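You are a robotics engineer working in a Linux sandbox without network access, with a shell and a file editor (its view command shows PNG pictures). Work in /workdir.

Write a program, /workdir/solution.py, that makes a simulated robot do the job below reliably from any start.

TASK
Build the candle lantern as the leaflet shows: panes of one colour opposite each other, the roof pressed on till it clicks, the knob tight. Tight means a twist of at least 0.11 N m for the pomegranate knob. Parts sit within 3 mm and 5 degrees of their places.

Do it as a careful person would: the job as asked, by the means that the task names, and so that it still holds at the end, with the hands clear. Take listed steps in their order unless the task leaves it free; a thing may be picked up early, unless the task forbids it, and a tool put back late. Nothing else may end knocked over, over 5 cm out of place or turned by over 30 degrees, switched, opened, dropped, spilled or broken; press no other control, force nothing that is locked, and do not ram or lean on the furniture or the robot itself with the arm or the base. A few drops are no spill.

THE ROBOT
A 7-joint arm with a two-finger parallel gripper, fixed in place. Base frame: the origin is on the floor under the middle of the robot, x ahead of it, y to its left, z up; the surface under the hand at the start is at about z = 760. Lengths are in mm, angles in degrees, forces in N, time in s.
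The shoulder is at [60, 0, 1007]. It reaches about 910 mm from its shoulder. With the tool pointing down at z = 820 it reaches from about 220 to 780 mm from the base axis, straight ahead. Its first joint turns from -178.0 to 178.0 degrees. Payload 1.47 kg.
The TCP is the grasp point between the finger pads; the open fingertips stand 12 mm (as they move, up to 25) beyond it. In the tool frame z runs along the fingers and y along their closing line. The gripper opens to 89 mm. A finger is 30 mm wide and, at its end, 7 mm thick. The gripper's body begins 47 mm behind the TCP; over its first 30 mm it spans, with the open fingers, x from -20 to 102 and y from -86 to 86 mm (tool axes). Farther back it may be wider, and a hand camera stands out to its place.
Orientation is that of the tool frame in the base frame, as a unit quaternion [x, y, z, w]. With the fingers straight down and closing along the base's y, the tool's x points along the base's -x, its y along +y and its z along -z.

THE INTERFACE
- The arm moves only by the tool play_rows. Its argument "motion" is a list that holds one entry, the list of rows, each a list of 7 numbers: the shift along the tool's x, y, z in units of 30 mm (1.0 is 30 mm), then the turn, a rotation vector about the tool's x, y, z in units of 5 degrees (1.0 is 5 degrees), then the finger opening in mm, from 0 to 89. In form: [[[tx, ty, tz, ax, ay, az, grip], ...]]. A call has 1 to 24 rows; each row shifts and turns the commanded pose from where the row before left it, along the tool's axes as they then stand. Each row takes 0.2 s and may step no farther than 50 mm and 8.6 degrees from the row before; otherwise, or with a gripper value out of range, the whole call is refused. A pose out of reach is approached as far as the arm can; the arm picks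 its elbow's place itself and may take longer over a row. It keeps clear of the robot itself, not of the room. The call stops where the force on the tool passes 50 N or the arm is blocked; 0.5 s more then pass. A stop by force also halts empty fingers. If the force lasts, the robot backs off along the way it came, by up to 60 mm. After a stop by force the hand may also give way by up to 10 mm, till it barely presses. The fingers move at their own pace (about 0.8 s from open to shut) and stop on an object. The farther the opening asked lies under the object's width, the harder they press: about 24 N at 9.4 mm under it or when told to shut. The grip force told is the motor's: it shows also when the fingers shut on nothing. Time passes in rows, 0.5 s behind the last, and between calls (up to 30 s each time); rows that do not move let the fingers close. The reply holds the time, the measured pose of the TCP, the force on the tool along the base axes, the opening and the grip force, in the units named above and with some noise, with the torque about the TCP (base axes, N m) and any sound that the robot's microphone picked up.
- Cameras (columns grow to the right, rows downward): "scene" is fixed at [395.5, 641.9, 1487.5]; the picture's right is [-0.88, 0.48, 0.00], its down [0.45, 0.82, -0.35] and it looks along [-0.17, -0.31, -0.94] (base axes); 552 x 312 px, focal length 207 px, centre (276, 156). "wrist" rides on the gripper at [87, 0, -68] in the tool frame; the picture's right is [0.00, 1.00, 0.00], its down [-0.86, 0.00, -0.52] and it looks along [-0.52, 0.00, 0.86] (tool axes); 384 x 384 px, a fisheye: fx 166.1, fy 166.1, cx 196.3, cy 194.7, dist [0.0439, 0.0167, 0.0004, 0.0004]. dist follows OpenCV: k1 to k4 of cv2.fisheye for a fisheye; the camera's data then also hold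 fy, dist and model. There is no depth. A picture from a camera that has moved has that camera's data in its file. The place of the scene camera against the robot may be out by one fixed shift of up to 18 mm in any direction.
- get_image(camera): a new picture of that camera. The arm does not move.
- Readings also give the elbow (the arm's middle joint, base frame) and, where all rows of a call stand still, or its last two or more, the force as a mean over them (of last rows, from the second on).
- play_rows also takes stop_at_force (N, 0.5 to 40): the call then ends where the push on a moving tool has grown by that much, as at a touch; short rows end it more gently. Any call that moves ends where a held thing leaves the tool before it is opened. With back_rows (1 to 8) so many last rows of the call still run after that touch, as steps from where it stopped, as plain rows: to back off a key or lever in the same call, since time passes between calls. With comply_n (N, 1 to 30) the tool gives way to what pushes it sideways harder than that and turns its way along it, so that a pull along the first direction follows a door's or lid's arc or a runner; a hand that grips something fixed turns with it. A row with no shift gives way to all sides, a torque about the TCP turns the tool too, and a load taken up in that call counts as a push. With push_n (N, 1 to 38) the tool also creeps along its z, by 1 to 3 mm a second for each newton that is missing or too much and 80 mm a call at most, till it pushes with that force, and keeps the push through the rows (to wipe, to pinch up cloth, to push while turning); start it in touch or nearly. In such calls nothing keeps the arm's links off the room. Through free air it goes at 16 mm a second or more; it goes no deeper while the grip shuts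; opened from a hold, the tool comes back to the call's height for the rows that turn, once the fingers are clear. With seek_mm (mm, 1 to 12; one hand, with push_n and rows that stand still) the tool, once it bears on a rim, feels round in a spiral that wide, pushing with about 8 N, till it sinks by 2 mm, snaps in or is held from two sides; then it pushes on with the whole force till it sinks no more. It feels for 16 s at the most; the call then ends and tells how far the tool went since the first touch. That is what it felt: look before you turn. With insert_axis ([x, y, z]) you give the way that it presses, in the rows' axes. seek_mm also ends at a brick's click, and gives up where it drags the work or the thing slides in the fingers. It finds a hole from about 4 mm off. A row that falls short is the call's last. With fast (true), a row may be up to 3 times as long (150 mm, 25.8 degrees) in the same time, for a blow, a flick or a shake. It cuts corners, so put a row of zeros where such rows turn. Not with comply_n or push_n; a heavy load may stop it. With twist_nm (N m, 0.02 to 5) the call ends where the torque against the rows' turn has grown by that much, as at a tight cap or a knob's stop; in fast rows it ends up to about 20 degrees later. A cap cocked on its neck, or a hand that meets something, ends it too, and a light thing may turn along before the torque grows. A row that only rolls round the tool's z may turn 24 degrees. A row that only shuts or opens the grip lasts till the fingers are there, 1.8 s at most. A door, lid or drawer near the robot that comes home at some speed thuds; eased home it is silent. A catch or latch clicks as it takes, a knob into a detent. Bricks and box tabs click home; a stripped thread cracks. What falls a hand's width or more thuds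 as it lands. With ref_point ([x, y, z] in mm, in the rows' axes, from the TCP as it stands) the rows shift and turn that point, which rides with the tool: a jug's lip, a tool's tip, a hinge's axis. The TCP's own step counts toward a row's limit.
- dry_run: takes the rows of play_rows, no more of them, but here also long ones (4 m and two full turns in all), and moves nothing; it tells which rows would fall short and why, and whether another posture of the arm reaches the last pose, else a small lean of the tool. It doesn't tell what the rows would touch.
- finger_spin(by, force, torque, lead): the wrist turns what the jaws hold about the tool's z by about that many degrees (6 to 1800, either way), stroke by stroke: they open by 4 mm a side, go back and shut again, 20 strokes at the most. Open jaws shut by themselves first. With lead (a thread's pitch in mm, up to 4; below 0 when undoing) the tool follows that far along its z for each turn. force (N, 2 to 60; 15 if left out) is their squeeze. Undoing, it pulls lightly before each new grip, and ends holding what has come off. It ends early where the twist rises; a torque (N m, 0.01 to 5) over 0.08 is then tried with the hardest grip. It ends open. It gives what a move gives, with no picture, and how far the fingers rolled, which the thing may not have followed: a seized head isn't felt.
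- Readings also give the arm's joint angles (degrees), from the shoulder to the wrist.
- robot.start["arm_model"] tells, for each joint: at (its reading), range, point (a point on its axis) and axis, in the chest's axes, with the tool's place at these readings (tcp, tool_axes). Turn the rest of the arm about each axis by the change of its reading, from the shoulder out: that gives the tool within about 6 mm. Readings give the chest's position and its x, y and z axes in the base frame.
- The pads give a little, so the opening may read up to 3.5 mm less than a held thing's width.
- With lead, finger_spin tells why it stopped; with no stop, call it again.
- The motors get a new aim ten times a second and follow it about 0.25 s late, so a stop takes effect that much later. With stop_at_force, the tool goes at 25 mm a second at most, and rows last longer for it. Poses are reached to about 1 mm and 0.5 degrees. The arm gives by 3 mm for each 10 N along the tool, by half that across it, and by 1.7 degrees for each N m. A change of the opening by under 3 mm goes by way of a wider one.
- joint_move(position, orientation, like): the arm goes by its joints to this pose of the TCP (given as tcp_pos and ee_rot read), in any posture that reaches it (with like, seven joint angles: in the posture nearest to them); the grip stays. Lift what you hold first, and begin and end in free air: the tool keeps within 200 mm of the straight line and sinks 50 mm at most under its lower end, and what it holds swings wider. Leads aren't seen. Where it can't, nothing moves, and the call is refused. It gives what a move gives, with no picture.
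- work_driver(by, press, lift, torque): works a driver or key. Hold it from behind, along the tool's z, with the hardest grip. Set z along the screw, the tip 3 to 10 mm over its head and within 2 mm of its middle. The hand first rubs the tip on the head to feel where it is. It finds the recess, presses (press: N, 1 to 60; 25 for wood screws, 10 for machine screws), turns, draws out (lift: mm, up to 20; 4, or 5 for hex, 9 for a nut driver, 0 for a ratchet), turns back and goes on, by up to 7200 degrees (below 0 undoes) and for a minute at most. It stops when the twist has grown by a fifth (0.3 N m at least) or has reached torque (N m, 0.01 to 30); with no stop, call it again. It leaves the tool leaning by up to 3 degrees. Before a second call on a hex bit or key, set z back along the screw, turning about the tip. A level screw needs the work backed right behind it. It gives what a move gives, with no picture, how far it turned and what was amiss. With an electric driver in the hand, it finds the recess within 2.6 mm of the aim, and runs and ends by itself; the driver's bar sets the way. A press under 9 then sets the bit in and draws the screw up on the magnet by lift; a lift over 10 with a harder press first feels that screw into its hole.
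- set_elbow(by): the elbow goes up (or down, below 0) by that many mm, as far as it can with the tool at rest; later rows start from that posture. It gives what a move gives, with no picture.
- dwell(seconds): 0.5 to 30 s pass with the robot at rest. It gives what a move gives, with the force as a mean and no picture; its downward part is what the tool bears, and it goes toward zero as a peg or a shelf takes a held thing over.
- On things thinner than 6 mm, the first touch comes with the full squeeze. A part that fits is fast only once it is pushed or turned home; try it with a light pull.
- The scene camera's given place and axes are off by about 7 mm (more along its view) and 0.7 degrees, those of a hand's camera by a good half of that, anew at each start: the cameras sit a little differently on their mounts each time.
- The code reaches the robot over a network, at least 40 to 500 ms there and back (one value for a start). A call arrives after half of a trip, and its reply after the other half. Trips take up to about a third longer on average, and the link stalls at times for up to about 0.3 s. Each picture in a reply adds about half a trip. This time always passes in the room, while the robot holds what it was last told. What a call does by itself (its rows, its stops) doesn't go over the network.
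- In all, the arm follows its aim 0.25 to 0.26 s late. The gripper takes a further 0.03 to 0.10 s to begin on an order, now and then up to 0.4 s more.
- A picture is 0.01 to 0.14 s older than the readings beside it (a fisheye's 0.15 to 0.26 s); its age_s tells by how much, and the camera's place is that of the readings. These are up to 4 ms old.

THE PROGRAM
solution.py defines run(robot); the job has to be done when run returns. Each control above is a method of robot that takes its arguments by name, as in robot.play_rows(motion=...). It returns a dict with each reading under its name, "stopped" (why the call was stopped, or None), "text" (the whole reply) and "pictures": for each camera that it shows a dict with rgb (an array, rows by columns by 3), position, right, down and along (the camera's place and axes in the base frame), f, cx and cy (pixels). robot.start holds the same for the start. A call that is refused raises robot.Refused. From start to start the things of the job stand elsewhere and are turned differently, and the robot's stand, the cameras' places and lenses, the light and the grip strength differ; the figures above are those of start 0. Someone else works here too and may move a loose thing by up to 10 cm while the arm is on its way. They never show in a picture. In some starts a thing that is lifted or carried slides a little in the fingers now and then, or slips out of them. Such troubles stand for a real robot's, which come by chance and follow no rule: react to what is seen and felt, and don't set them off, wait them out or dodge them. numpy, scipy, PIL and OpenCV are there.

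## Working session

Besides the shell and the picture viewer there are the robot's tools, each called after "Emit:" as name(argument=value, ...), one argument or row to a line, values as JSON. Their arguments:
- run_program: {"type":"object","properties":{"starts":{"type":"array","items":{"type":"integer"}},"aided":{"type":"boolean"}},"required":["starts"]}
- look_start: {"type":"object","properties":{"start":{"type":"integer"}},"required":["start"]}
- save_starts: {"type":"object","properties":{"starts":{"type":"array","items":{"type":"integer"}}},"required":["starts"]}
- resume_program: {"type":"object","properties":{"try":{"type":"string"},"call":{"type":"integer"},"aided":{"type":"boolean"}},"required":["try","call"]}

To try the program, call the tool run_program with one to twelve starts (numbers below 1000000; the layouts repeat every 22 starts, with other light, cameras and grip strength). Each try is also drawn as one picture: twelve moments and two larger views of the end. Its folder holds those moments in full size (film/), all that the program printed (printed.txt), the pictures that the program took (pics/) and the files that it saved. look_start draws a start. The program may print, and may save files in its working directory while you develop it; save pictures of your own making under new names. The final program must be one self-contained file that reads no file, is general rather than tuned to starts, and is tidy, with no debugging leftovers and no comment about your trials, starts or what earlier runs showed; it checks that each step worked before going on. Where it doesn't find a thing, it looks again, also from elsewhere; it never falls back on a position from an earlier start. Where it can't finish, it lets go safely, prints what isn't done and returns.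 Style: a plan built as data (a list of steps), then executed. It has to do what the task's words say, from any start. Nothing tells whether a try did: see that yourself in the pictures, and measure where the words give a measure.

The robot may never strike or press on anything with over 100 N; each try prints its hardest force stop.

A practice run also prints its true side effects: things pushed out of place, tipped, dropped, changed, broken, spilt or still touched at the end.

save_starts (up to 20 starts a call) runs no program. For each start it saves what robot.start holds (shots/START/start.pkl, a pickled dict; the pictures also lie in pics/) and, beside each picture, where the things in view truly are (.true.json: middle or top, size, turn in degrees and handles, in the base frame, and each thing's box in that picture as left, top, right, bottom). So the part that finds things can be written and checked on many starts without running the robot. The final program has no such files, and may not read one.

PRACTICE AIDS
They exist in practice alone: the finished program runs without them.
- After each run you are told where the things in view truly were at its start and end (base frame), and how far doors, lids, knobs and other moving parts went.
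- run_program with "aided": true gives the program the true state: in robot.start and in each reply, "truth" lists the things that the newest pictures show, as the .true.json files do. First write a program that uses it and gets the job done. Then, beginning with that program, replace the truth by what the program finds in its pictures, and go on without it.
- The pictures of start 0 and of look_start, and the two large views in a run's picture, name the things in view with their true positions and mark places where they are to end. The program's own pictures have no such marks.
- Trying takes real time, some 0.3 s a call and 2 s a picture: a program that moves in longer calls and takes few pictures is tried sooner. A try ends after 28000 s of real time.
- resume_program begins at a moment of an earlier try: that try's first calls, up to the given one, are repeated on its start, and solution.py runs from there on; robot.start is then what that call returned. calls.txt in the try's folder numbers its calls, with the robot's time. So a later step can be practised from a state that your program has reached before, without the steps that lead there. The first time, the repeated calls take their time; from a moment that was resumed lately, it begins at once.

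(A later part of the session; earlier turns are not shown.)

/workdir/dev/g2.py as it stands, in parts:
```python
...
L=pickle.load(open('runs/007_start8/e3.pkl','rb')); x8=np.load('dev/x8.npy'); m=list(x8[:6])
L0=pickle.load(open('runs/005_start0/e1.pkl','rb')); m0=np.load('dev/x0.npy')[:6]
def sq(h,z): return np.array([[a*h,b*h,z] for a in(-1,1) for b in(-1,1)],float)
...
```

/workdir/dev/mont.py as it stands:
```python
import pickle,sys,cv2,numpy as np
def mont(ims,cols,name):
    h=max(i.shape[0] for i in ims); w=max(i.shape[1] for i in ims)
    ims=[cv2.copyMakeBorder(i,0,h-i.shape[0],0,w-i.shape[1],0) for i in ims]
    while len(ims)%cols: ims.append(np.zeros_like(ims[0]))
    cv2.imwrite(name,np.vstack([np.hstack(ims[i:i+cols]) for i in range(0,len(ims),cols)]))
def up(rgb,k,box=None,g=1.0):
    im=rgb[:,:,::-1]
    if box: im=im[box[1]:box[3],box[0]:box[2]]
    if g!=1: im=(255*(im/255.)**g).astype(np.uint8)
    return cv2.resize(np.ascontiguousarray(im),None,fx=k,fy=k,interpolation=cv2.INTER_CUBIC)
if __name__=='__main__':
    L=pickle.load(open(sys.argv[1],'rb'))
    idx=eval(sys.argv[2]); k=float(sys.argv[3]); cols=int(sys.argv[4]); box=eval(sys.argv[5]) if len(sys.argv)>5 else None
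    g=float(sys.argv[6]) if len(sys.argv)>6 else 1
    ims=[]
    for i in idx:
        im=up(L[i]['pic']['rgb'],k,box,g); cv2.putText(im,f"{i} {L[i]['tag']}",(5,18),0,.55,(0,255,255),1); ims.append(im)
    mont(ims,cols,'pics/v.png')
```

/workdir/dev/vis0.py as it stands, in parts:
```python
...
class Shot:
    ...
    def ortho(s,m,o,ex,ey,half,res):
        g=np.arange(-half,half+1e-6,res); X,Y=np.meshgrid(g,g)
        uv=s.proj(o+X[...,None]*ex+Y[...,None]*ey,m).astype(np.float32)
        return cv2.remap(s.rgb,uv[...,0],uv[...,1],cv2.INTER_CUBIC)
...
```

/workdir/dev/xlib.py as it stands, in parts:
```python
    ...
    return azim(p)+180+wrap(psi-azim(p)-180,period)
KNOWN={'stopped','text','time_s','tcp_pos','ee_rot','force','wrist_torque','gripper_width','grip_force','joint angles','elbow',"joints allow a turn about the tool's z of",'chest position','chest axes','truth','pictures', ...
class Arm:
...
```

View /workdir/pics/v.png

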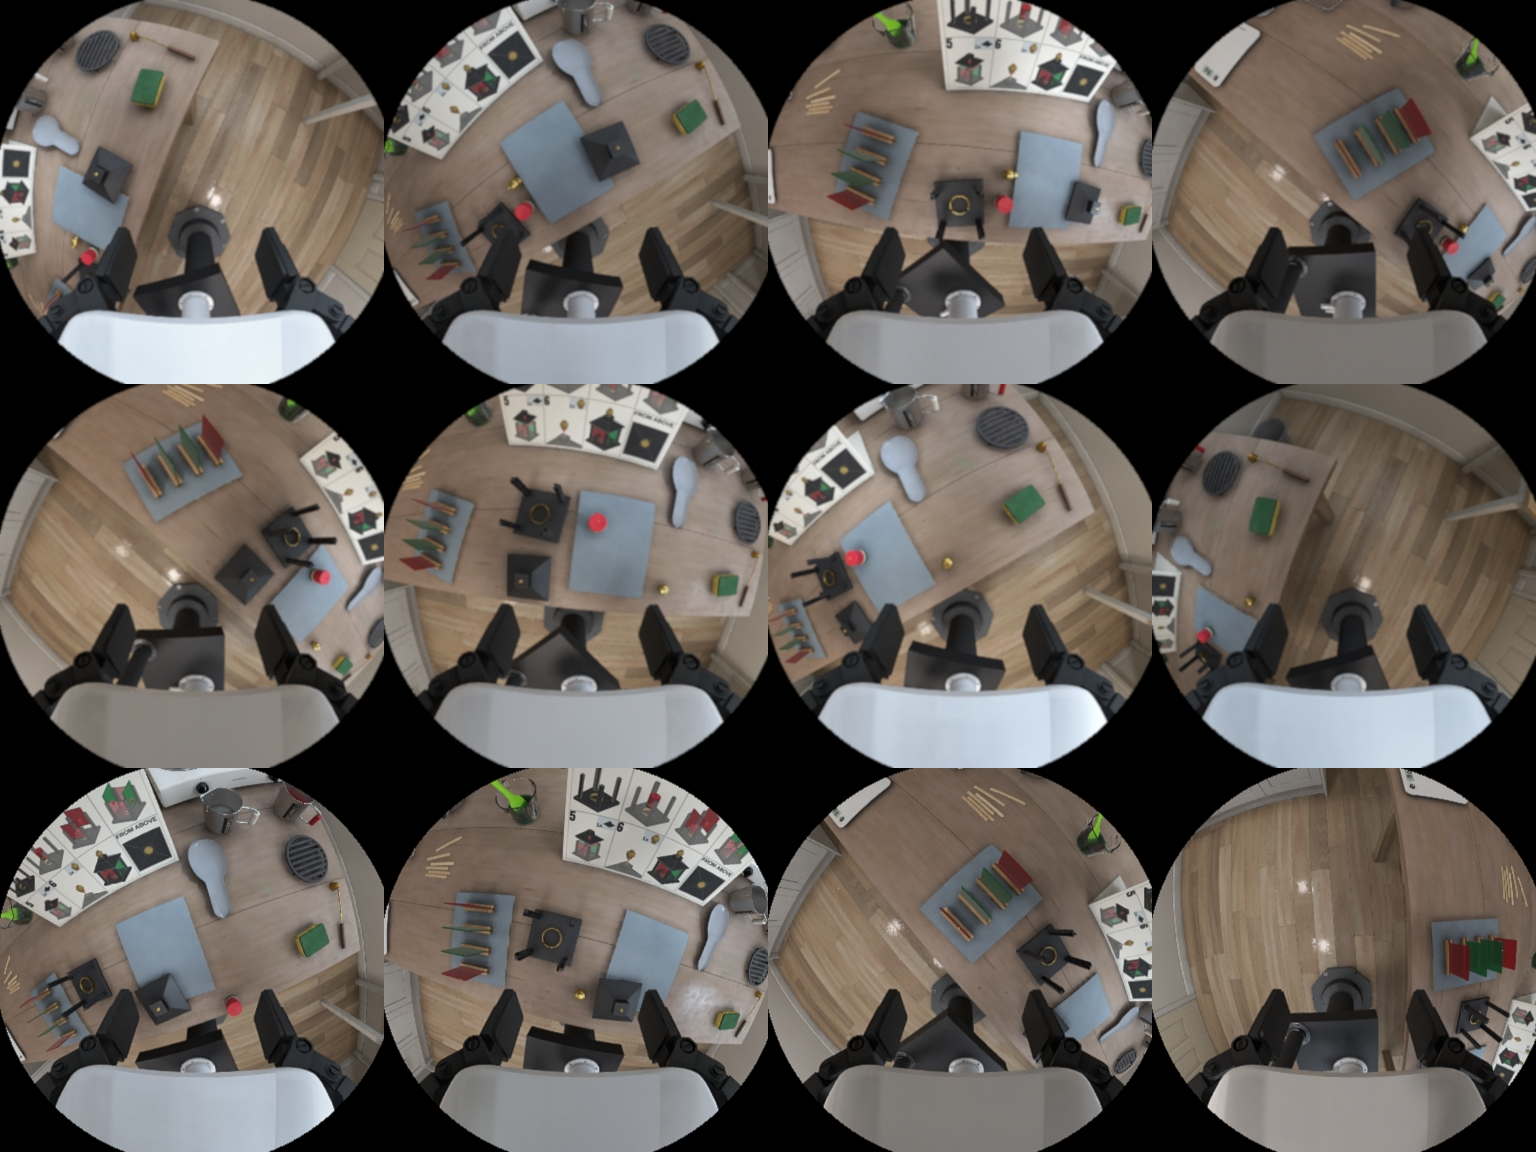

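```bash
cd /workdir && python3 - <<'E'
import sys; sys.path.insert(0,'dev')
from vis0 import *; from mont import *
m=np.load('dev/x0.npy')[:6]
L=pickle.load(open('runs/008_start0/e4.pkl','rb')); L0=pickle.load(open('runs/005_start0/e1.pkl','rb'))
ims=[]
for e in (L0[12],L[3],L[9]):
    s=Shot(e); R=e['R']; print(e['w'],(s.c0-e['p'])@R)
    im=s.ortho(m,e['p']+R@[15,0,-20],R[:,1],R[:,2],100,.37)[:,:,::-1]; im=(255*np.clip(im/200.,0,1)**.6).astype(np.uint8).copy()
    for v in range(-100,101,20):
        k=int((v+100)/.37); cv2.line(im,(k,0),(k,540),(0,255,255)); cv2.line(im,(0,k),(540,k),(0,255,255)); cv2.putText(im,str(v),(k+2,104),0,.4,(0,0,255)); cv2.putText(im,str(v-20),(2,k-2),0,.4,(0,0,255))
    ims.append(im[90:440])
mont(ims,3,'pics/v.png')
a=cv2.imread('pics/v.png')
d=pickle.load(open('shots/3/start.pkl','rb'))['pictures']['scene']['rgb']; d2=pickle.load(open('shots/16/start.pkl','rb'))['pictures']['scene']['rgb']; d3=pickle.load(open('shots/6/start.pkl','rb'))['pictures']['scene']['rgb']
mont([up(d,3,(380,0,540,120)),up(d2,3,(160,0,320,125)),up(d3,3,(110,0,270,130))],3,'pics/v.png'); mont([a,cv2.imread('pics/v.png')],1,'pics/v.png')
E
```

```text
89.1 [ 87.1   -1.11 -67.81]
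39.7 [ 86.05  -0.29 -67.69]
3.0 [ 86.92  -0.83 -67.66]
```

View /workdir/pics/v.png

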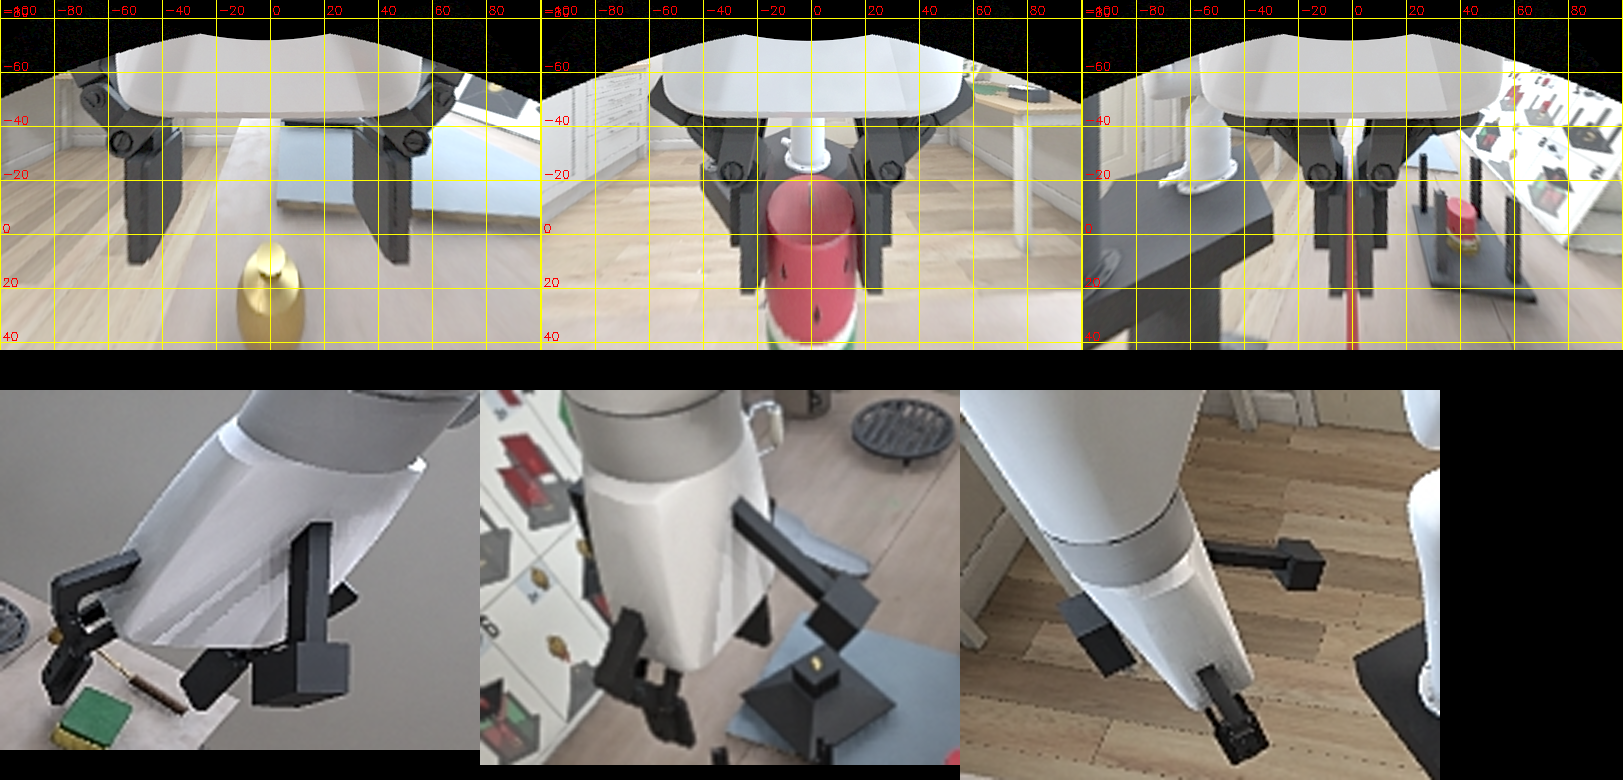

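```bash
mkdir -p /workdir/dev/src && cd /workdir && cat > dev/src/a_geom.py <<'E'
"""Builds the candle lantern: candle, red panes, green panes, roof, knob.

Parts are found by matching their shapes against pictures of the wrist camera,
whose mount is first calibrated on the lantern's frame. Poses are 4x4 matrices
in the base frame; lengths are in mm, angles in degrees, forces in N.
"""
from collections import namedtuple
from itertools import product

import cv2
import numpy as np
from scipy.ndimage import gaussian_filter1d, map_coordinates, maximum_filter
from scipy.spatial import ConvexHull
from scipy.spatial.transform import Rotation


class Trouble(Exception):
    """A step did not go as it should."""


# ---------------------------------------------------------------- geometry

def shift(x=0.0, y=0.0, z=0.0):
    pose = np.eye(4)
    pose[:3, 3] = x, y, z
    return pose


def turn(x=0.0, y=0.0, z=0.0):
    """The pose that turns by this rotation vector."""
    pose = np.eye(4)
    pose[:3, :3] = cv2.Rodrigues(np.radians(np.array([x, y, z], float)))[0]
    return pose


def inverse(pose):
    return np.linalg.inv(pose)


def place(pose):
    return pose[:3, 3]


def apply(pose, points):
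    return np.asarray(points, float) @ pose[:3, :3].T + place(pose)


def rotation_vector(pose):
    return Rotation.from_matrix(pose[:3, :3]).as_rotvec(degrees=True)


def turned_about(point, vector):
    return shift(*point) @ turn(*vector) @ shift(*-np.asarray(point, float))


def wrap(angle, period=360.0):
    return (angle + period / 2) % period - period / 2


def bearing(vector):
    return np.degrees(np.arctan2(vector[1], vector[0]))


def tilt(pose):
    return np.degrees(np.arccos(np.clip(pose[2, 2], -1, 1)))


def apart(a, b):
    """The level distance between two points."""
    return np.hypot(a[0] - b[0], a[1] - b[1])


def box(x, y, z):
    return np.array(list(product(x, y, z)), float)


def square_stack(*layers):
    """The corners of centred squares, each given as (half side, height)."""
    return np.vstack([box((-h, h), (-h, h), (z,)) for h, z in layers])


def round_stack(*layers):
    """Points on centred circles, each given as (radius, height)."""
    a = np.radians(np.arange(0, 360, 15))
    return np.vstack([np.c_[r * np.cos(a), r * np.sin(a), np.full(len(a), z)] for r, z in layers])


def four_times(points):
    return [apply(turn(z=a), points) for a in (0, 90, 180, 270)]


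# ------------------------------------------------------------------- parts

class Shape:
    """A part as coloured convex solids, with z up from the middle of its foot."""

    def __init__(self, colour, middle, *solids):
        self.colour = colour
        self.middle = np.array([0.0, 0.0, middle])
        self.colours = [c for c, _ in solids]
        self.solids = [points for _, points in solids]
        self.points = np.vstack(self.solids)
        self.starts = np.cumsum([0] + [len(s) for s in self.solids])
        self.centres = np.array([s.mean(0) for s in self.solids])
        self.faces = [np.unique(ConvexHull(s).equations.round(5), axis=0) for s in self.solids]
        self.radius = np.linalg.norm(self.points - self.middle, axis=1).max()


class Thing(namedtuple("Thing", "shape pose")):
    """A shape at a pose."""

    @property
    def middle(self):
        return apply(self.pose, self.shape.middle)

    @property
    def points(self):
        return apply(self.pose, self.shape.points)

    def moved(self, motion):
        return Thing(self.shape, motion @ self.pose)


TABLE_Z = 760.0
BOARD_HEIGHT = 9.0
FRAME_FLOOR, RING_TOP, POST_TOP, GROOVE_OFFSET = 14.0, 23.0, 119.0, 47.0
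PANE_WIDTH, PANE_THICKNESS, PANE_HEIGHT = 84.0, 3.0, 104.0
SLOT_OFFSETS, SLOT_TOP = (-87.0, -29.0, 29.0, 87.0), 27.0
CANDLE_WIDTH = 40.0
ROOF_LIP, CHIMNEY_FOOT, CHIMNEY_TOP, STUD_TOP, CHIMNEY_WIDTH = 9.0, 40.0, 59.3, 66.0, 36.0
KNOB_WIDTH, KNOB_WAIST = 30.0, 21.0

FRAME = Shape(
    "dark", 30,
    ("dark", square_stack((62.7, 6.5), (62.7, 11.7))),
    *[("dark", p) for p in four_times(box((37.9, 51.1), (42.9, 51.1), (11.7, POST_TOP)))],
    *[("dark", p) for p in four_times(box((42.9, 51.1), (37.9, 51.1), (11.7, POST_TOP)))],
    ("brass", round_stack((25, FRAME_FLOOR), (25, RING_TOP))),
    ("dark", round_stack((21.3, RING_TOP), (21.3, RING_TOP + 0.1))))
ROOF = Shape(
    "dark", 25,
    ("dark", square_stack((60.2, 8.7), (60.2, 11.1), (18, CHIMNEY_FOOT))),
    ("dark", square_stack((17.8, CHIMNEY_FOOT), (17.8, CHIMNEY_TOP))),
    ("dark", square_stack((42, 0), (42, ROOF_LIP))),
    ("brass", round_stack((4, CHIMNEY_TOP), (4, STUD_TOP))))
CANDLE = Shape(
    "red", 26,
    ("green", round_stack((20, 0), (20, 11))),
    (None, round_stack((20, 11), (20, 17))),
    ("red", round_stack((20, 17), (20, 52))))
KNOB = Shape(
    "brass", KNOB_WAIST,
    ("brass", round_stack((7.5, 0), (7.5, 9))),
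    ("brass", round_stack((7.5, 9), (12.5, 13), (14.6, 18), (15, 21), (14.4, 25), (11.5, 30), (5, 34))),
    ("brass", round_stack((4.5, 34), (6, 39), (6, 40))))
PANES = {
    colour: Shape(colour, PANE_HEIGHT / 2, (colour, box((-42, 42), (-1.5, 1.5), (0, PANE_HEIGHT))))
    for colour in ("red", "green")}
BOARD = Shape("blue", 5, ("blue", box((-100, 100), (-130, 130), (7, BOARD_HEIGHT))))
RACK = Shape(
    "blue", 0,
    ("blue", BOARD.points),
    *[("wood", box((-45, 45), (y - 8, y + 8), (BOARD_HEIGHT, SLOT_TOP))) for y in SLOT_OFFSETS])


# -------------------------------------------------------------------- hand

FULL_OPENING, FINGER_HALF_WIDTH = 89.0, 15.0


def fingertip(opening):
    """How far the fingertips stand beyond the TCP: they swing on links 55 mm long."""
    return np.sqrt(55 ** 2 - (opening / 2 - 9) ** 2) - 30.5


def hand_boxes(opening):
    """Fingers, links and palm as boxes in the tool frame, each as its x, y and z range."""
    tip, inner = fingertip(opening), opening / 2
    boxes = [((-21, 21), (-58, 58), (-75, -46))]
    for outer, z in ((7, (tip - 17, tip)), (13, (tip - 40, tip - 17)),
                     (22, (tip - 54, tip - 38)), (43, (-75, tip - 54))):
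        boxes += [((-15, 15), (inner, inner + outer), z), ((-15, 15), (-inner - outer, -inner), z)]
    return boxes


WRIST_BOXES = [
    ((-32, 32), (-64, 64), (-100, -75)), ((-42, 42), (-64, 64), (-150, -100)),
    ((-70, -40), (-28, 28), (-165, -100)), ((74, 108), (-14, 14), (-98, -60)),
    ((40, 90), (-8, 8), (-135, -90)), ((-50, 50), (-50, 50), (-200, -150)),
    ((-85, 85), (-85, 85), (-290, -200))]
E
cat > dev/src/b_vision.py <<'E'


# ------------------------------------------------------------------ vision

def ramp(value, low, high):
    return np.clip((value - low) / (high - low), 0, 1)


def camera_pose(data):
    u, _, v = np.linalg.svd(np.array([data["right"], data["down"], data["along"]], float).T)
    pose = shift(*data["position"])
    pose[:3, :3] = u @ v
    return pose


class Camera:
    """The wrist's fisheye: its lens, its told mount and the correction of that mount."""

    def __init__(self, data, tool):
        self.focal = np.array([data["f"], data["fy"]], float)
        self.centre = np.array([data["cx"], data["cy"]], float)
        self.distortion = np.array(data["dist"], float)
        self.mount = inverse(tool) @ camera_pose(data)
        self.correction = np.eye(4)
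        rows, columns = data["rgb"].shape[:2]
        pixels = np.dstack(np.meshgrid(np.arange(columns), np.arange(rows))).astype(float)
        self.pixel_rays = self.rays(pixels).astype(np.float32)
        self.rim = np.linalg.norm(pixels - self.centre, axis=2) > 0.5 * columns

    def _stretch(self, angle):
        return 1 + np.polyval([*self.distortion[::-1], 0], angle ** 2)

    def pixels(self, points):
        off = np.hypot(points[..., 0], points[..., 1]) + 1e-9
        angle = np.arctan2(off, points[..., 2])
        return points[..., :2] * (angle * self._stretch(angle) / off)[..., None] * self.focal + self.centre

    def rays(self, pixels):
        flat = (pixels - self.centre) / self.focal
        off = np.linalg.norm(flat, axis=-1, keepdims=True) + 1e-9
        angle = off
        for _ in range(12):
            angle = off / self._stretch(angle)
        return np.concatenate([flat * np.sin(angle) / off, np.cos(angle)], axis=-1)

    def blind(self, opening):
        """The pixels that show the hand itself, or nothing."""
        eye = self.mount @ self.correction
        slowness = 1 / (self.pixel_rays[::2, ::2] @ eye[:3, :3].T + 1e-9)
        hidden = np.zeros(slowness.shape[:2], bool)
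        for ranges in hand_boxes(opening) + WRIST_BOXES[:2]:
            low, high = ((np.array(ranges).T - place(eye))[:, None, None] * slowness)
            enter, leave = np.minimum(low, high).max(2), np.maximum(low, high).min(2)
            hidden |= (enter < leave) & (enter > 0)
        hidden = cv2.resize(hidden.astype(np.uint8), self.rim.shape[::-1], interpolation=cv2.INTER_NEAREST)
        return cv2.dilate(hidden | self.rim, np.ones((5, 5), np.uint8)) > 0


class Picture:
    """A wrist picture. For each colour, `match` tells how surely a pixel has it,
    and `signal` is a channel that falls off at the outline of a thing of that colour."""

    def __init__(self, camera, data, opening):
        self.camera = camera
        self.told = camera_pose(data)
        self.tool = self.told @ inverse(camera.mount)
        self.open = (~camera.blind(opening)).astype(np.float32)
        r, g, b = np.moveaxis(data["rgb"].astype(np.float32), 2, 0)
        total = r + g + b
        magenta, yellow, warm = (r - 2 * g + b), (g - b), (r - b)
        usual = np.percentile(total[self.open > 0], 65)
        scale = total + 0.1 * usual
        colour = np.maximum(np.maximum(r, g), b) - np.minimum(np.minimum(r, g), b)
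        self.signal = {"dark": -total / 3, "red": magenta, "green": -magenta, "brass": yellow, "blue": -warm}
        self.match = {
            "dark": ramp(total / usual, 0.78, 0.58) * ramp(colour / usual, 0.1, 0.06),
            "red": ramp(magenta / scale, 0.08, 0.18) * ramp((r - g) / scale, 0.05, 0.1),
            "green": ramp(-magenta / scale, 0.04, 0.12) * ramp((g - r) / scale, 0, 0.04),
            "brass": ramp(yellow / scale, 0.06, 0.13) * ramp((r - g) / scale, -0.02, 0.01),
            "wood": ramp(warm / scale, 0.04, 0.12) * ramp(magenta / scale, 0.16, 0.08),
            "blue": ramp(-warm / scale, 0.0, 0.035) * ramp(total / usual, 0.5, 0.65)}

    @property
    def pose(self):
        return self.told @ self.camera.correction

    def pixels(self, points):
        pose = self.pose
        return self.camera.pixels((points - place(pose)) @ pose[:3, :3])

    def rays(self, pixels):
        return self.camera.rays(pixels) @ self.pose[:3, :3].T

    def sample(self, image, pixels):
        return map_coordinates(image, [pixels[..., 1], pixels[..., 0]], order=1)

    def overlap(self, thing):
        """How well the colours within and around a thing's silhouette agree with it
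        (1 at best), and the weight that this judgement deserves."""
        shape = thing.shape
        pixels = self.pixels(thing.points)
        low = np.clip(pixels.min(0) - 4, 0, None).astype(int)
        high = np.minimum(pixels.max(0) + 5, self.open.shape[::-1]).astype(int)
        if (high - low < 3).any():
            return 0.0, 0.0
        window = np.s_[low[1]:high[1], low[0]:high[0]]
        labels = np.zeros(self.open[window].shape, np.uint8)
        corners = ((pixels - low) * 16).astype(np.int32)
        distances = np.linalg.norm(apply(thing.pose, shape.centres) - place(self.told), axis=1)
        for i in np.argsort(-distances):
            hull = cv2.convexHull(corners[shape.starts[i]:shape.starts[i + 1]])
            cv2.fillConvexPoly(labels, hull, 1 + shape.colours.index(shape.colours[i]), shift=4)
        seen = self.open[window]
        agreement, weight = 0.0, 1e-6
        for colour in set(shape.colours) - {None}:
            inside = (labels == 1 + shape.colours.index(colour)) * seen
            area = inside.sum()
            if area > 0:
                agreement += (inside * self.match[colour][window]).sum() / np.sqrt(area)
                weight += np.sqrt(area)
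        halo = (cv2.dilate(labels, np.ones((5, 5), np.uint8)) > 0) * (labels == 0) * seen
        spill = (halo * self.match[shape.colour][window]).sum() / (halo.sum() + 1)
        return agreement / weight - 0.5 * spill, weight

    def outline(self, thing, others=()):
        """Points along the visible outline of a thing: their colours, their places in
        the thing's frame, their pixels and their outward directions in the picture."""
        eye = place(self.pose)
        ahead = (thing.middle - eye) / np.linalg.norm(thing.middle - eye)
        across = np.cross(ahead, self.pose[:3, 1])
        across /= np.linalg.norm(across)
        axes = np.array([across, np.cross(ahead, across), ahead]).T
        hulls = []
        for owner in (thing, *others):
            for colour, solid in zip(owner.shape.colours, owner.shape.solids):
                local = (apply(owner.pose, solid) - eye) @ axes
                if local[:, 2].min() > 5:
                    flat = local[:, :2] / local[:, 2:]
                    order = cv2.convexHull(flat.astype(np.float32), returnPoints=False)[:, 0]
                    hulls.append((owner, colour, solid[order], flat[order], np.linalg.norm(local.mean(0))))
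        pieces = []
        for owner, colour, corners, flat, distance in hulls:
            if owner is not thing or colour not in self.signal:
                continue
            closed = np.vstack([corners, corners[:1]])
            steps = np.linalg.norm(np.diff(self.pixels(apply(thing.pose, closed)), axis=0), axis=1)
            run = np.r_[0, np.cumsum(steps)]
            marks = np.arange(1.0, run[-1], 2.0)
            points, beside = (np.array([np.interp(m, run, c) for c in closed.T]).T for m in (marks, marks + 0.05))
            pixels = self.pixels(apply(thing.pose, points))
            along = self.pixels(apply(thing.pose, beside)) - pixels
            outward = along[:, ::-1] * (1, -1) / (np.linalg.norm(along, axis=1, keepdims=True) + 1e-12)
            outward *= np.sign(np.sum((pixels - pixels.mean(0)) * outward))
            probes = pixels + outward * np.array([-1.5, 0.4, 1.7, 3.0])[:, None, None]
            keep = (self.sample(self.open, probes) > 0.99).all(0)
            rays = self.rays(probes[1:]) @ axes
            rays = rays[..., None, :2] / rays[..., None, 2:]
            for _, other_colour, _, other, other_distance in hulls:
                if other is not flat and (other_colour == colour or other_distance < distance):
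                    edge, to = np.roll(other, -1, 0) - other, rays - other
                    keep &= ~(edge[:, 0] * to[..., 1] >= edge[:, 1] * to[..., 0]).all(2).any(0)
            pieces.append((colour, points[keep], pixels[keep], outward[keep]))
        return pieces

    def edges(self, thing, reach, others=()):
        """Looks up to `reach` pixels to either side of a thing's outline for its true edge.
        Returns the outline's points and outward directions, the edge's pixels and where one was found."""
        results = [(np.zeros((0, 3)), np.zeros((0, 2)), np.zeros((0, 2)), np.zeros(0, bool))]
        offsets = np.arange(-reach - 1.5, reach + 1.51, 0.25)
        for colour, points, pixels, outward in self.outline(thing, others):
            profile = self.sample(self.signal[colour], pixels[:, None] + outward[:, None] * offsets[:, None])
            fall = -4 * gaussian_filter1d(profile, 2.5, axis=1, order=1, mode="nearest")
            before, here, after = fall[:, 4:-6], fall[:, 5:-5], fall[:, 6:-4]
            merit = here * (here >= before) * (here > after) * np.exp(-0.5 * (offsets[5:-5] / (reach + 0.5)) ** 2)
            best = np.arange(len(points)), merit.argmax(1)
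            curve = np.minimum(before[best] - 2 * here[best] + after[best], -1e-6)
            offset = offsets[5:-5][best[1]] + np.clip(0.125 * (before[best] - after[best]) / curve, -0.25, 0.25)
            results.append((points, outward, pixels + outward * offset[:, None], (merit[best] > 0) & (here[best] > 5)))
        return [np.concatenate(column) for column in zip(*results)]


def likeness(thing, pictures):
    scores, weights = np.array([p.overlap(thing) for p in pictures]).T
    return scores @ weights / (weights.sum() + 3)


def nudged(thing, step, axes):
    """The thing shifted along and turned about these axes, round its middle."""
    return thing.moved(shift(*axes @ step[:3]) @ turned_about(thing.middle, axes @ step[3:]))


def climb(thing, pictures, steps, rounds=3):
    """Moves a thing in ever finer steps for as long as its likeness grows."""
    best = likeness(thing, pictures)
    moves = [sign * row for row in np.diag(np.array(steps, float)) if row.any() for sign in (1, -1)]
    for scale in 0.5 ** np.arange(rounds):
        for _ in range(6):
            before = best
            for move in moves:
                trial = nudged(thing, scale * move, np.eye(3))
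                score = likeness(trial, pictures)
                if score > best + 1e-3:
                    thing, best = trial, score
            if best == before:
                break
    return best, thing


def colour_spots(pictures, colour, height, radius, around, within, count):
    """The places near a point where most of a level disc at this height shows the colour."""
    cell = max(3.0, radius / 6)
    ticks = np.arange(-within - radius, within + radius, cell)
    x, y = np.meshgrid(around[0] + ticks, around[1] + ticks)
    grid = np.dstack([x, y, np.full(x.shape, height)])
    size = 2 * int(radius / cell) + 1
    disc = cv2.getStructuringElement(cv2.MORPH_ELLIPSE, (size, size)).astype(np.float32)
    votes, weights = 0.0, 0.02
    for picture in pictures:
        pixels, eye = picture.pixels(grid), place(picture.pose)
        weight = picture.sample(picture.open, pixels) * ((eye[2] - height) / np.linalg.norm(grid - eye, axis=2)) ** 4
        votes, weights = votes + weight * picture.sample(picture.match[colour], pixels), weights + weight
    share = cv2.filter2D(votes / weights, -1, disc / disc.sum())
    share = cv2.GaussianBlur(share, (0, 0), 1.5) * (np.hypot(x - around[0], y - around[1]) < within)
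    peaks = np.argwhere((share == maximum_filter(share, size // 2 + 2)) & (share > 0.2))
    return [grid[i, j] for i, j in sorted(peaks, key=lambda ij: -share[tuple(ij)])[:count]]


def fit(thing, pictures, spread, axes=np.eye(3), others=(), mount_spread=None, reaches=(5, 3, 2, 1.5)):
    """Lays a thing's outline onto the edges in the pictures. `spread` tells how far it may be off,
    along and about the axes; with `mount_spread` the camera's mount is corrected as well.
    Returns the thing and, for each picture, the share of its outline that lies on an edge."""
    camera = pictures[0].camera
    stiffness = 1 / (np.r_[spread, np.zeros(6) if mount_spread is None else mount_spread, 0.3] + 1e-5) ** 2
    gone = np.zeros(13)
    for reach in reaches:
        found = [p.edges(thing, reach, others) for p in pictures]
        for _ in range(3):
            rows, misses = [], []
            for picture, (points, outward, pixels, seen) in zip(pictures, found):
                points, eye = apply(thing.pose, points), picture.pose
                model = picture.pixels(points)
                slope = np.array([((picture.pixels(points + d) - model) * outward).sum(1) / 0.01
                                  for d in 0.01 * np.eye(3)]).T
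                rows.append(np.hstack([
                    slope @ axes, np.radians(np.cross(points - thing.middle, slope)) @ axes,
                    -slope @ eye[:3, :3], -np.radians(np.cross(points - place(eye), slope)) @ eye[:3, :3],
                    np.ones((len(points), 1))]))
                misses.append(np.where(seen, ((model - pixels) * outward).sum(1) + gone[12], 1e3))
            jacobian, miss = np.vstack(rows), np.concatenate(misses)
            weighted = jacobian.T * (1 + (4 * miss / reach) ** 2) ** -2 / 0.5 ** 2
            step = -np.linalg.solve(weighted @ jacobian + np.diag(stiffness), weighted @ miss + stiffness * gone)
            gone += step
            thing = nudged(thing, step[:6], axes)
            if mount_spread is not None:
                camera.correction = camera.correction @ shift(*step[6:9]) @ turn(*step[9:12])
    return thing, np.array([np.sum(abs(m) < 0.8) / (len(m) + 3) for m in misses])
E
cat > dev/tools.py <<'E'
import sys,pickle,glob,time,numpy as np,cv2
sys.path.insert(0,'/workdir/dev')
from mont import mont,up
np.set_printoptions(precision=2, suppress=True, linewidth=170)
def source(upto='z'):
    return ''.join(open(f).read() for f in sorted(glob.glob('/workdir/dev/src/*.py')) if f.split('/')[-1][0]<=upto)
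def load(g,upto='z'):
    exec(compile(source(upto),'sol','exec'),g)
def overlay(pic,rgb,things,k=3,pad=14,g=.7,others=(),size=None,text=None):
    uv=np.vstack([pic.pixels(t.points) for t in things])
    x0,y0=np.clip(uv.min(0)-pad,0,370).astype(int); x1,y1=np.clip(uv.max(0)+pad,12,383).astype(int)
    if size: k=size/max(x1-x0,y1-y0)
    im=cv2.resize((255*(rgb[y0:y1,x0:x1,::-1]/255.)**g).astype(np.uint8),None,fx=k,fy=k,interpolation=cv2.INTER_CUBIC)
    for t in things:
        for c,P,u,n in pic.outline(t,others):
            for p in u: cv2.circle(im,tuple(np.round(((p-[x0,y0]+.5)*k-.5)*16).astype(int)),14,(255,255,0),-1,cv2.LINE_AA,4)
    if text: cv2.putText(im,text,(3,14),0,.45,(0,255,255),1)
    return im
E
cat > dev/t1.py <<'E'
from tools import *; load(globals(),'b')
d=pickle.load(open('shots/0/start.pkl','rb'))
ms=[]
for s in range(40):
    d=pickle.load(open(f'shots/{s}/start.pkl','rb')); T=shift(*d['tcp_pos']); T[:3,:3]=Rotation.from_quat(d['ee_rot']).as_matrix()
    m=inverse(T)@camera_pose(d['pictures']['wrist']); ms.append(np.r_[place(m),rotation_vector(m)])
print(np.mean(ms,0),np.std(ms,0))
cam=Camera(d['pictures']['wrist'],T)
ims=[]
for s,i in ((101,2),(102,1),(105,1),(104,9)):
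    L=pickle.load(open(f'runs/013_start{s}/d.pkl','rb')); e=L[i]; t=time.time(); p=Picture(cam,e['pic'],e['w']); print(time.time()-t)
    M=p.match; a=np.zeros((384,384,3))
    for c,col in dict(dark=(255,255,255),red=(0,0,255),green=(0,255,0),brass=(0,255,255),blue=(255,80,0),wood=(0,40,70)).items(): a+=M[c][...,None]*col
    a=np.clip(a,0,255)*(.3+.7*p.open[...,None]); ims.append(a.astype(np.uint8))
mont(ims,4,'pics/v.png')
E
python3 dev/t1.py
```

```text
[ 86.41   0.01 -67.74 -24.4  -24.41  87.57] [0.62 0.71 0.2  0.06 0.07 0.06]
0.1767418384552002
0.07133698463439941
0.07303309440612793
0.07158827781677246
```

View /workdir/pics/v.png

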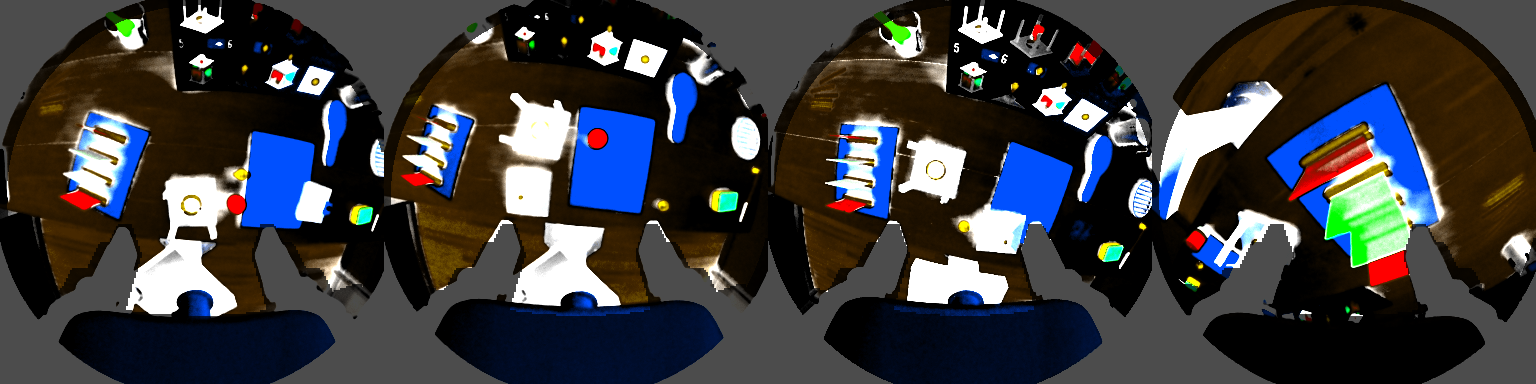

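```bash
cd /workdir; ls; ls dev dev/src runs; cat dev/src/a_geom.py
```

```text
dev
pics
runs
shots
solution.py
start0
tmp_list.py
dev:
e1.py
e2.py
e3.py
e4.py
e5.py
e6.py
e7.py
g1.py
g2.py
mont.py
src
t1.py
tools.py
vis0.py
x0.npy
x8.npy
xlib.py

dev/src:
a_geom.py
b_vision.py

runs:
003_start15
004_start0
005_start0
006_start0
007_start15
007_start8
008_start0
009_start0
010_start0
011_start0
012_start0
013_start101
013_start102
013_start103
013_start104
013_start105
013_start106
"""Builds the candle lantern: candle, red panes, green panes, roof, knob.

Parts are found by matching their shapes against pictures of the wrist camera,
whose mount is first calibrated on the lantern's frame. Poses are 4x4 matrices
in the base frame; lengths are in mm, angles in degrees, forces in N.
"""
from collections import namedtuple
from itertools import product

import cv2
import numpy as np
from scipy.ndimage import gaussian_filter1d, map_coordinates, maximum_filter
from scipy.spatial import ConvexHull
from scipy.spatial.transform import Rotation


class Trouble(Exception):
    """A step did not go as it should."""


# ---------------------------------------------------------------- geometry

def shift(x=0.0, y=0.0, z=0.0):
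    pose = np.eye(4)
    pose[:3, 3] = x, y, z
    return pose


def turn(x=0.0, y=0.0, z=0.0):
    """The pose that turns by this rotation vector."""
    pose = np.eye(4)
    pose[:3, :3] = cv2.Rodrigues(np.radians(np.array([x, y, z], float)))[0]
    return pose


def inverse(pose):
    return np.linalg.inv(pose)


def place(pose):
    return pose[:3, 3]


def apply(pose, points):
    return np.asarray(points, float) @ pose[:3, :3].T + place(pose)


def rotation_vector(pose):
    return Rotation.from_matrix(pose[:3, :3]).as_rotvec(degrees=True)


def turned_about(point, vector):
    return shift(*point) @ turn(*vector) @ shift(*-np.asarray(point, float))


def wrap(angle, period=360.0):
    return (angle + period / 2) % period - period / 2


def bearing(vector):
    return np.degrees(np.arctan2(vector[1], vector[0]))


def tilt(pose):
    return np.degrees(np.arccos(np.clip(pose[2, 2], -1, 1)))


def apart(a, b):
    """The level distance between two points."""
    return np.hypot(a[0] - b[0], a[1] - b[1])


def box(x, y, z):
    return np.array(list(product(x, y, z)), float)


def square_stack(*layers):
    """The corners of centred squares, each given as (half side, height)."""
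    return np.vstack([box((-h, h), (-h, h), (z,)) for h, z in layers])


def round_stack(*layers):
    """Points on centred circles, each given as (radius, height)."""
    a = np.radians(np.arange(0, 360, 15))
    return np.vstack([np.c_[r * np.cos(a), r * np.sin(a), np.full(len(a), z)] for r, z in layers])


def four_times(points):
    return [apply(turn(z=a), points) for a in (0, 90, 180, 270)]


# ------------------------------------------------------------------- parts

class Shape:
    """A part as coloured convex solids, with z up from the middle of its foot."""

    def __init__(self, colour, middle, *solids):
        self.colour = colour
        self.middle = np.array([0.0, 0.0, middle])
        self.colours = [c for c, _ in solids]
        self.solids = [points for _, points in solids]
        self.points = np.vstack(self.solids)
        self.starts = np.cumsum([0] + [len(s) for s in self.solids])
        self.centres = np.array([s.mean(0) for s in self.solids])
        self.faces = [np.unique(ConvexHull(s).equations.round(5), axis=0) for s in self.solids]
        self.radius = np.linalg.norm(self.points - self.middle, axis=1).max()


class Thing(namedtuple("Thing", "shape pose")):
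    """A shape at a pose."""

    @property
    def middle(self):
        return apply(self.pose, self.shape.middle)

    @property
    def points(self):
        return apply(self.pose, self.shape.points)

    def moved(self, motion):
        return Thing(self.shape, motion @ self.pose)


TABLE_Z = 760.0
BOARD_HEIGHT = 9.0
FRAME_FLOOR, RING_TOP, POST_TOP, GROOVE_OFFSET = 14.0, 23.0, 119.0, 47.0
PANE_WIDTH, PANE_THICKNESS, PANE_HEIGHT = 84.0, 3.0, 104.0
SLOT_OFFSETS, SLOT_TOP = (-87.0, -29.0, 29.0, 87.0), 27.0
CANDLE_WIDTH = 40.0
ROOF_LIP, CHIMNEY_FOOT, CHIMNEY_TOP, STUD_TOP, CHIMNEY_WIDTH = 9.0, 40.0, 59.3, 66.0, 36.0
KNOB_WIDTH, KNOB_WAIST = 30.0, 21.0

FRAME = Shape(
    "dark", 30,
    ("dark", square_stack((62.7, 6.5), (62.7, 11.7))),
    *[("dark", p) for p in four_times(box((37.9, 51.1), (42.9, 51.1), (11.7, POST_TOP)))],
    *[("dark", p) for p in four_times(box((42.9, 51.1), (37.9, 51.1), (11.7, POST_TOP)))],
    ("brass", round_stack((25, FRAME_FLOOR), (25, RING_TOP))),
    ("dark", round_stack((21.3, RING_TOP), (21.3, RING_TOP + 0.1))))
ROOF = Shape(
    "dark", 25,
    ("dark", square_stack((60.2, 8.7), (60.2, 11.1), (18, CHIMNEY_FOOT))),
    ("dark", square_stack((17.8, CHIMNEY_FOOT), (17.8, CHIMNEY_TOP))),
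    ("dark", square_stack((42, 0), (42, ROOF_LIP))),
    ("brass", round_stack((4, CHIMNEY_TOP), (4, STUD_TOP))))
CANDLE = Shape(
    "red", 26,
    ("green", round_stack((20, 0), (20, 11))),
    (None, round_stack((20, 11), (20, 17))),
    ("red", round_stack((20, 17), (20, 52))))
KNOB = Shape(
    "brass", KNOB_WAIST,
    ("brass", round_stack((7.5, 0), (7.5, 9))),
    ("brass", round_stack((7.5, 9), (12.5, 13), (14.6, 18), (15, 21), (14.4, 25), (11.5, 30), (5, 34))),
    ("brass", round_stack((4.5, 34), (6, 39), (6, 40))))
PANES = {
    colour: Shape(colour, PANE_HEIGHT / 2, (colour, box((-42, 42), (-1.5, 1.5), (0, PANE_HEIGHT))))
    for colour in ("red", "green")}
BOARD = Shape("blue", 5, ("blue", box((-100, 100), (-130, 130), (7, BOARD_HEIGHT))))
RACK = Shape(
    "blue", 0,
    ("blue", BOARD.points),
    *[("wood", box((-45, 45), (y - 8, y + 8), (BOARD_HEIGHT, SLOT_TOP))) for y in SLOT_OFFSETS])


# -------------------------------------------------------------------- hand

FULL_OPENING, FINGER_HALF_WIDTH = 89.0, 15.0


def fingertip(opening):
    """How far the fingertips stand beyond the TCP: they swing on links 55 mm long."""
    return np.sqrt(55 ** 2 - (opening / 2 - 9) ** 2) - 30.5


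def hand_boxes(opening):
    """Fingers, links and palm as boxes in the tool frame, each as its x, y and z range."""
    tip, inner = fingertip(opening), opening / 2
    boxes = [((-21, 21), (-58, 58), (-75, -46))]
    for outer, z in ((7, (tip - 17, tip)), (13, (tip - 40, tip - 17)),
                     (22, (tip - 54, tip - 38)), (43, (-75, tip - 54))):
        boxes += [((-15, 15), (inner, inner + outer), z), ((-15, 15), (-inner - outer, -inner), z)]
    return boxes


WRIST_BOXES = [
    ((-32, 32), (-64, 64), (-100, -75)), ((-42, 42), (-64, 64), (-150, -100)),
    ((-70, -40), (-28, 28), (-165, -100)), ((74, 108), (-14, 14), (-98, -60)),
    ((40, 90), (-8, 8), (-135, -90)), ((-50, 50), (-50, 50), (-200, -150)),
    ((-85, 85), (-85, 85), (-290, -200))]
```

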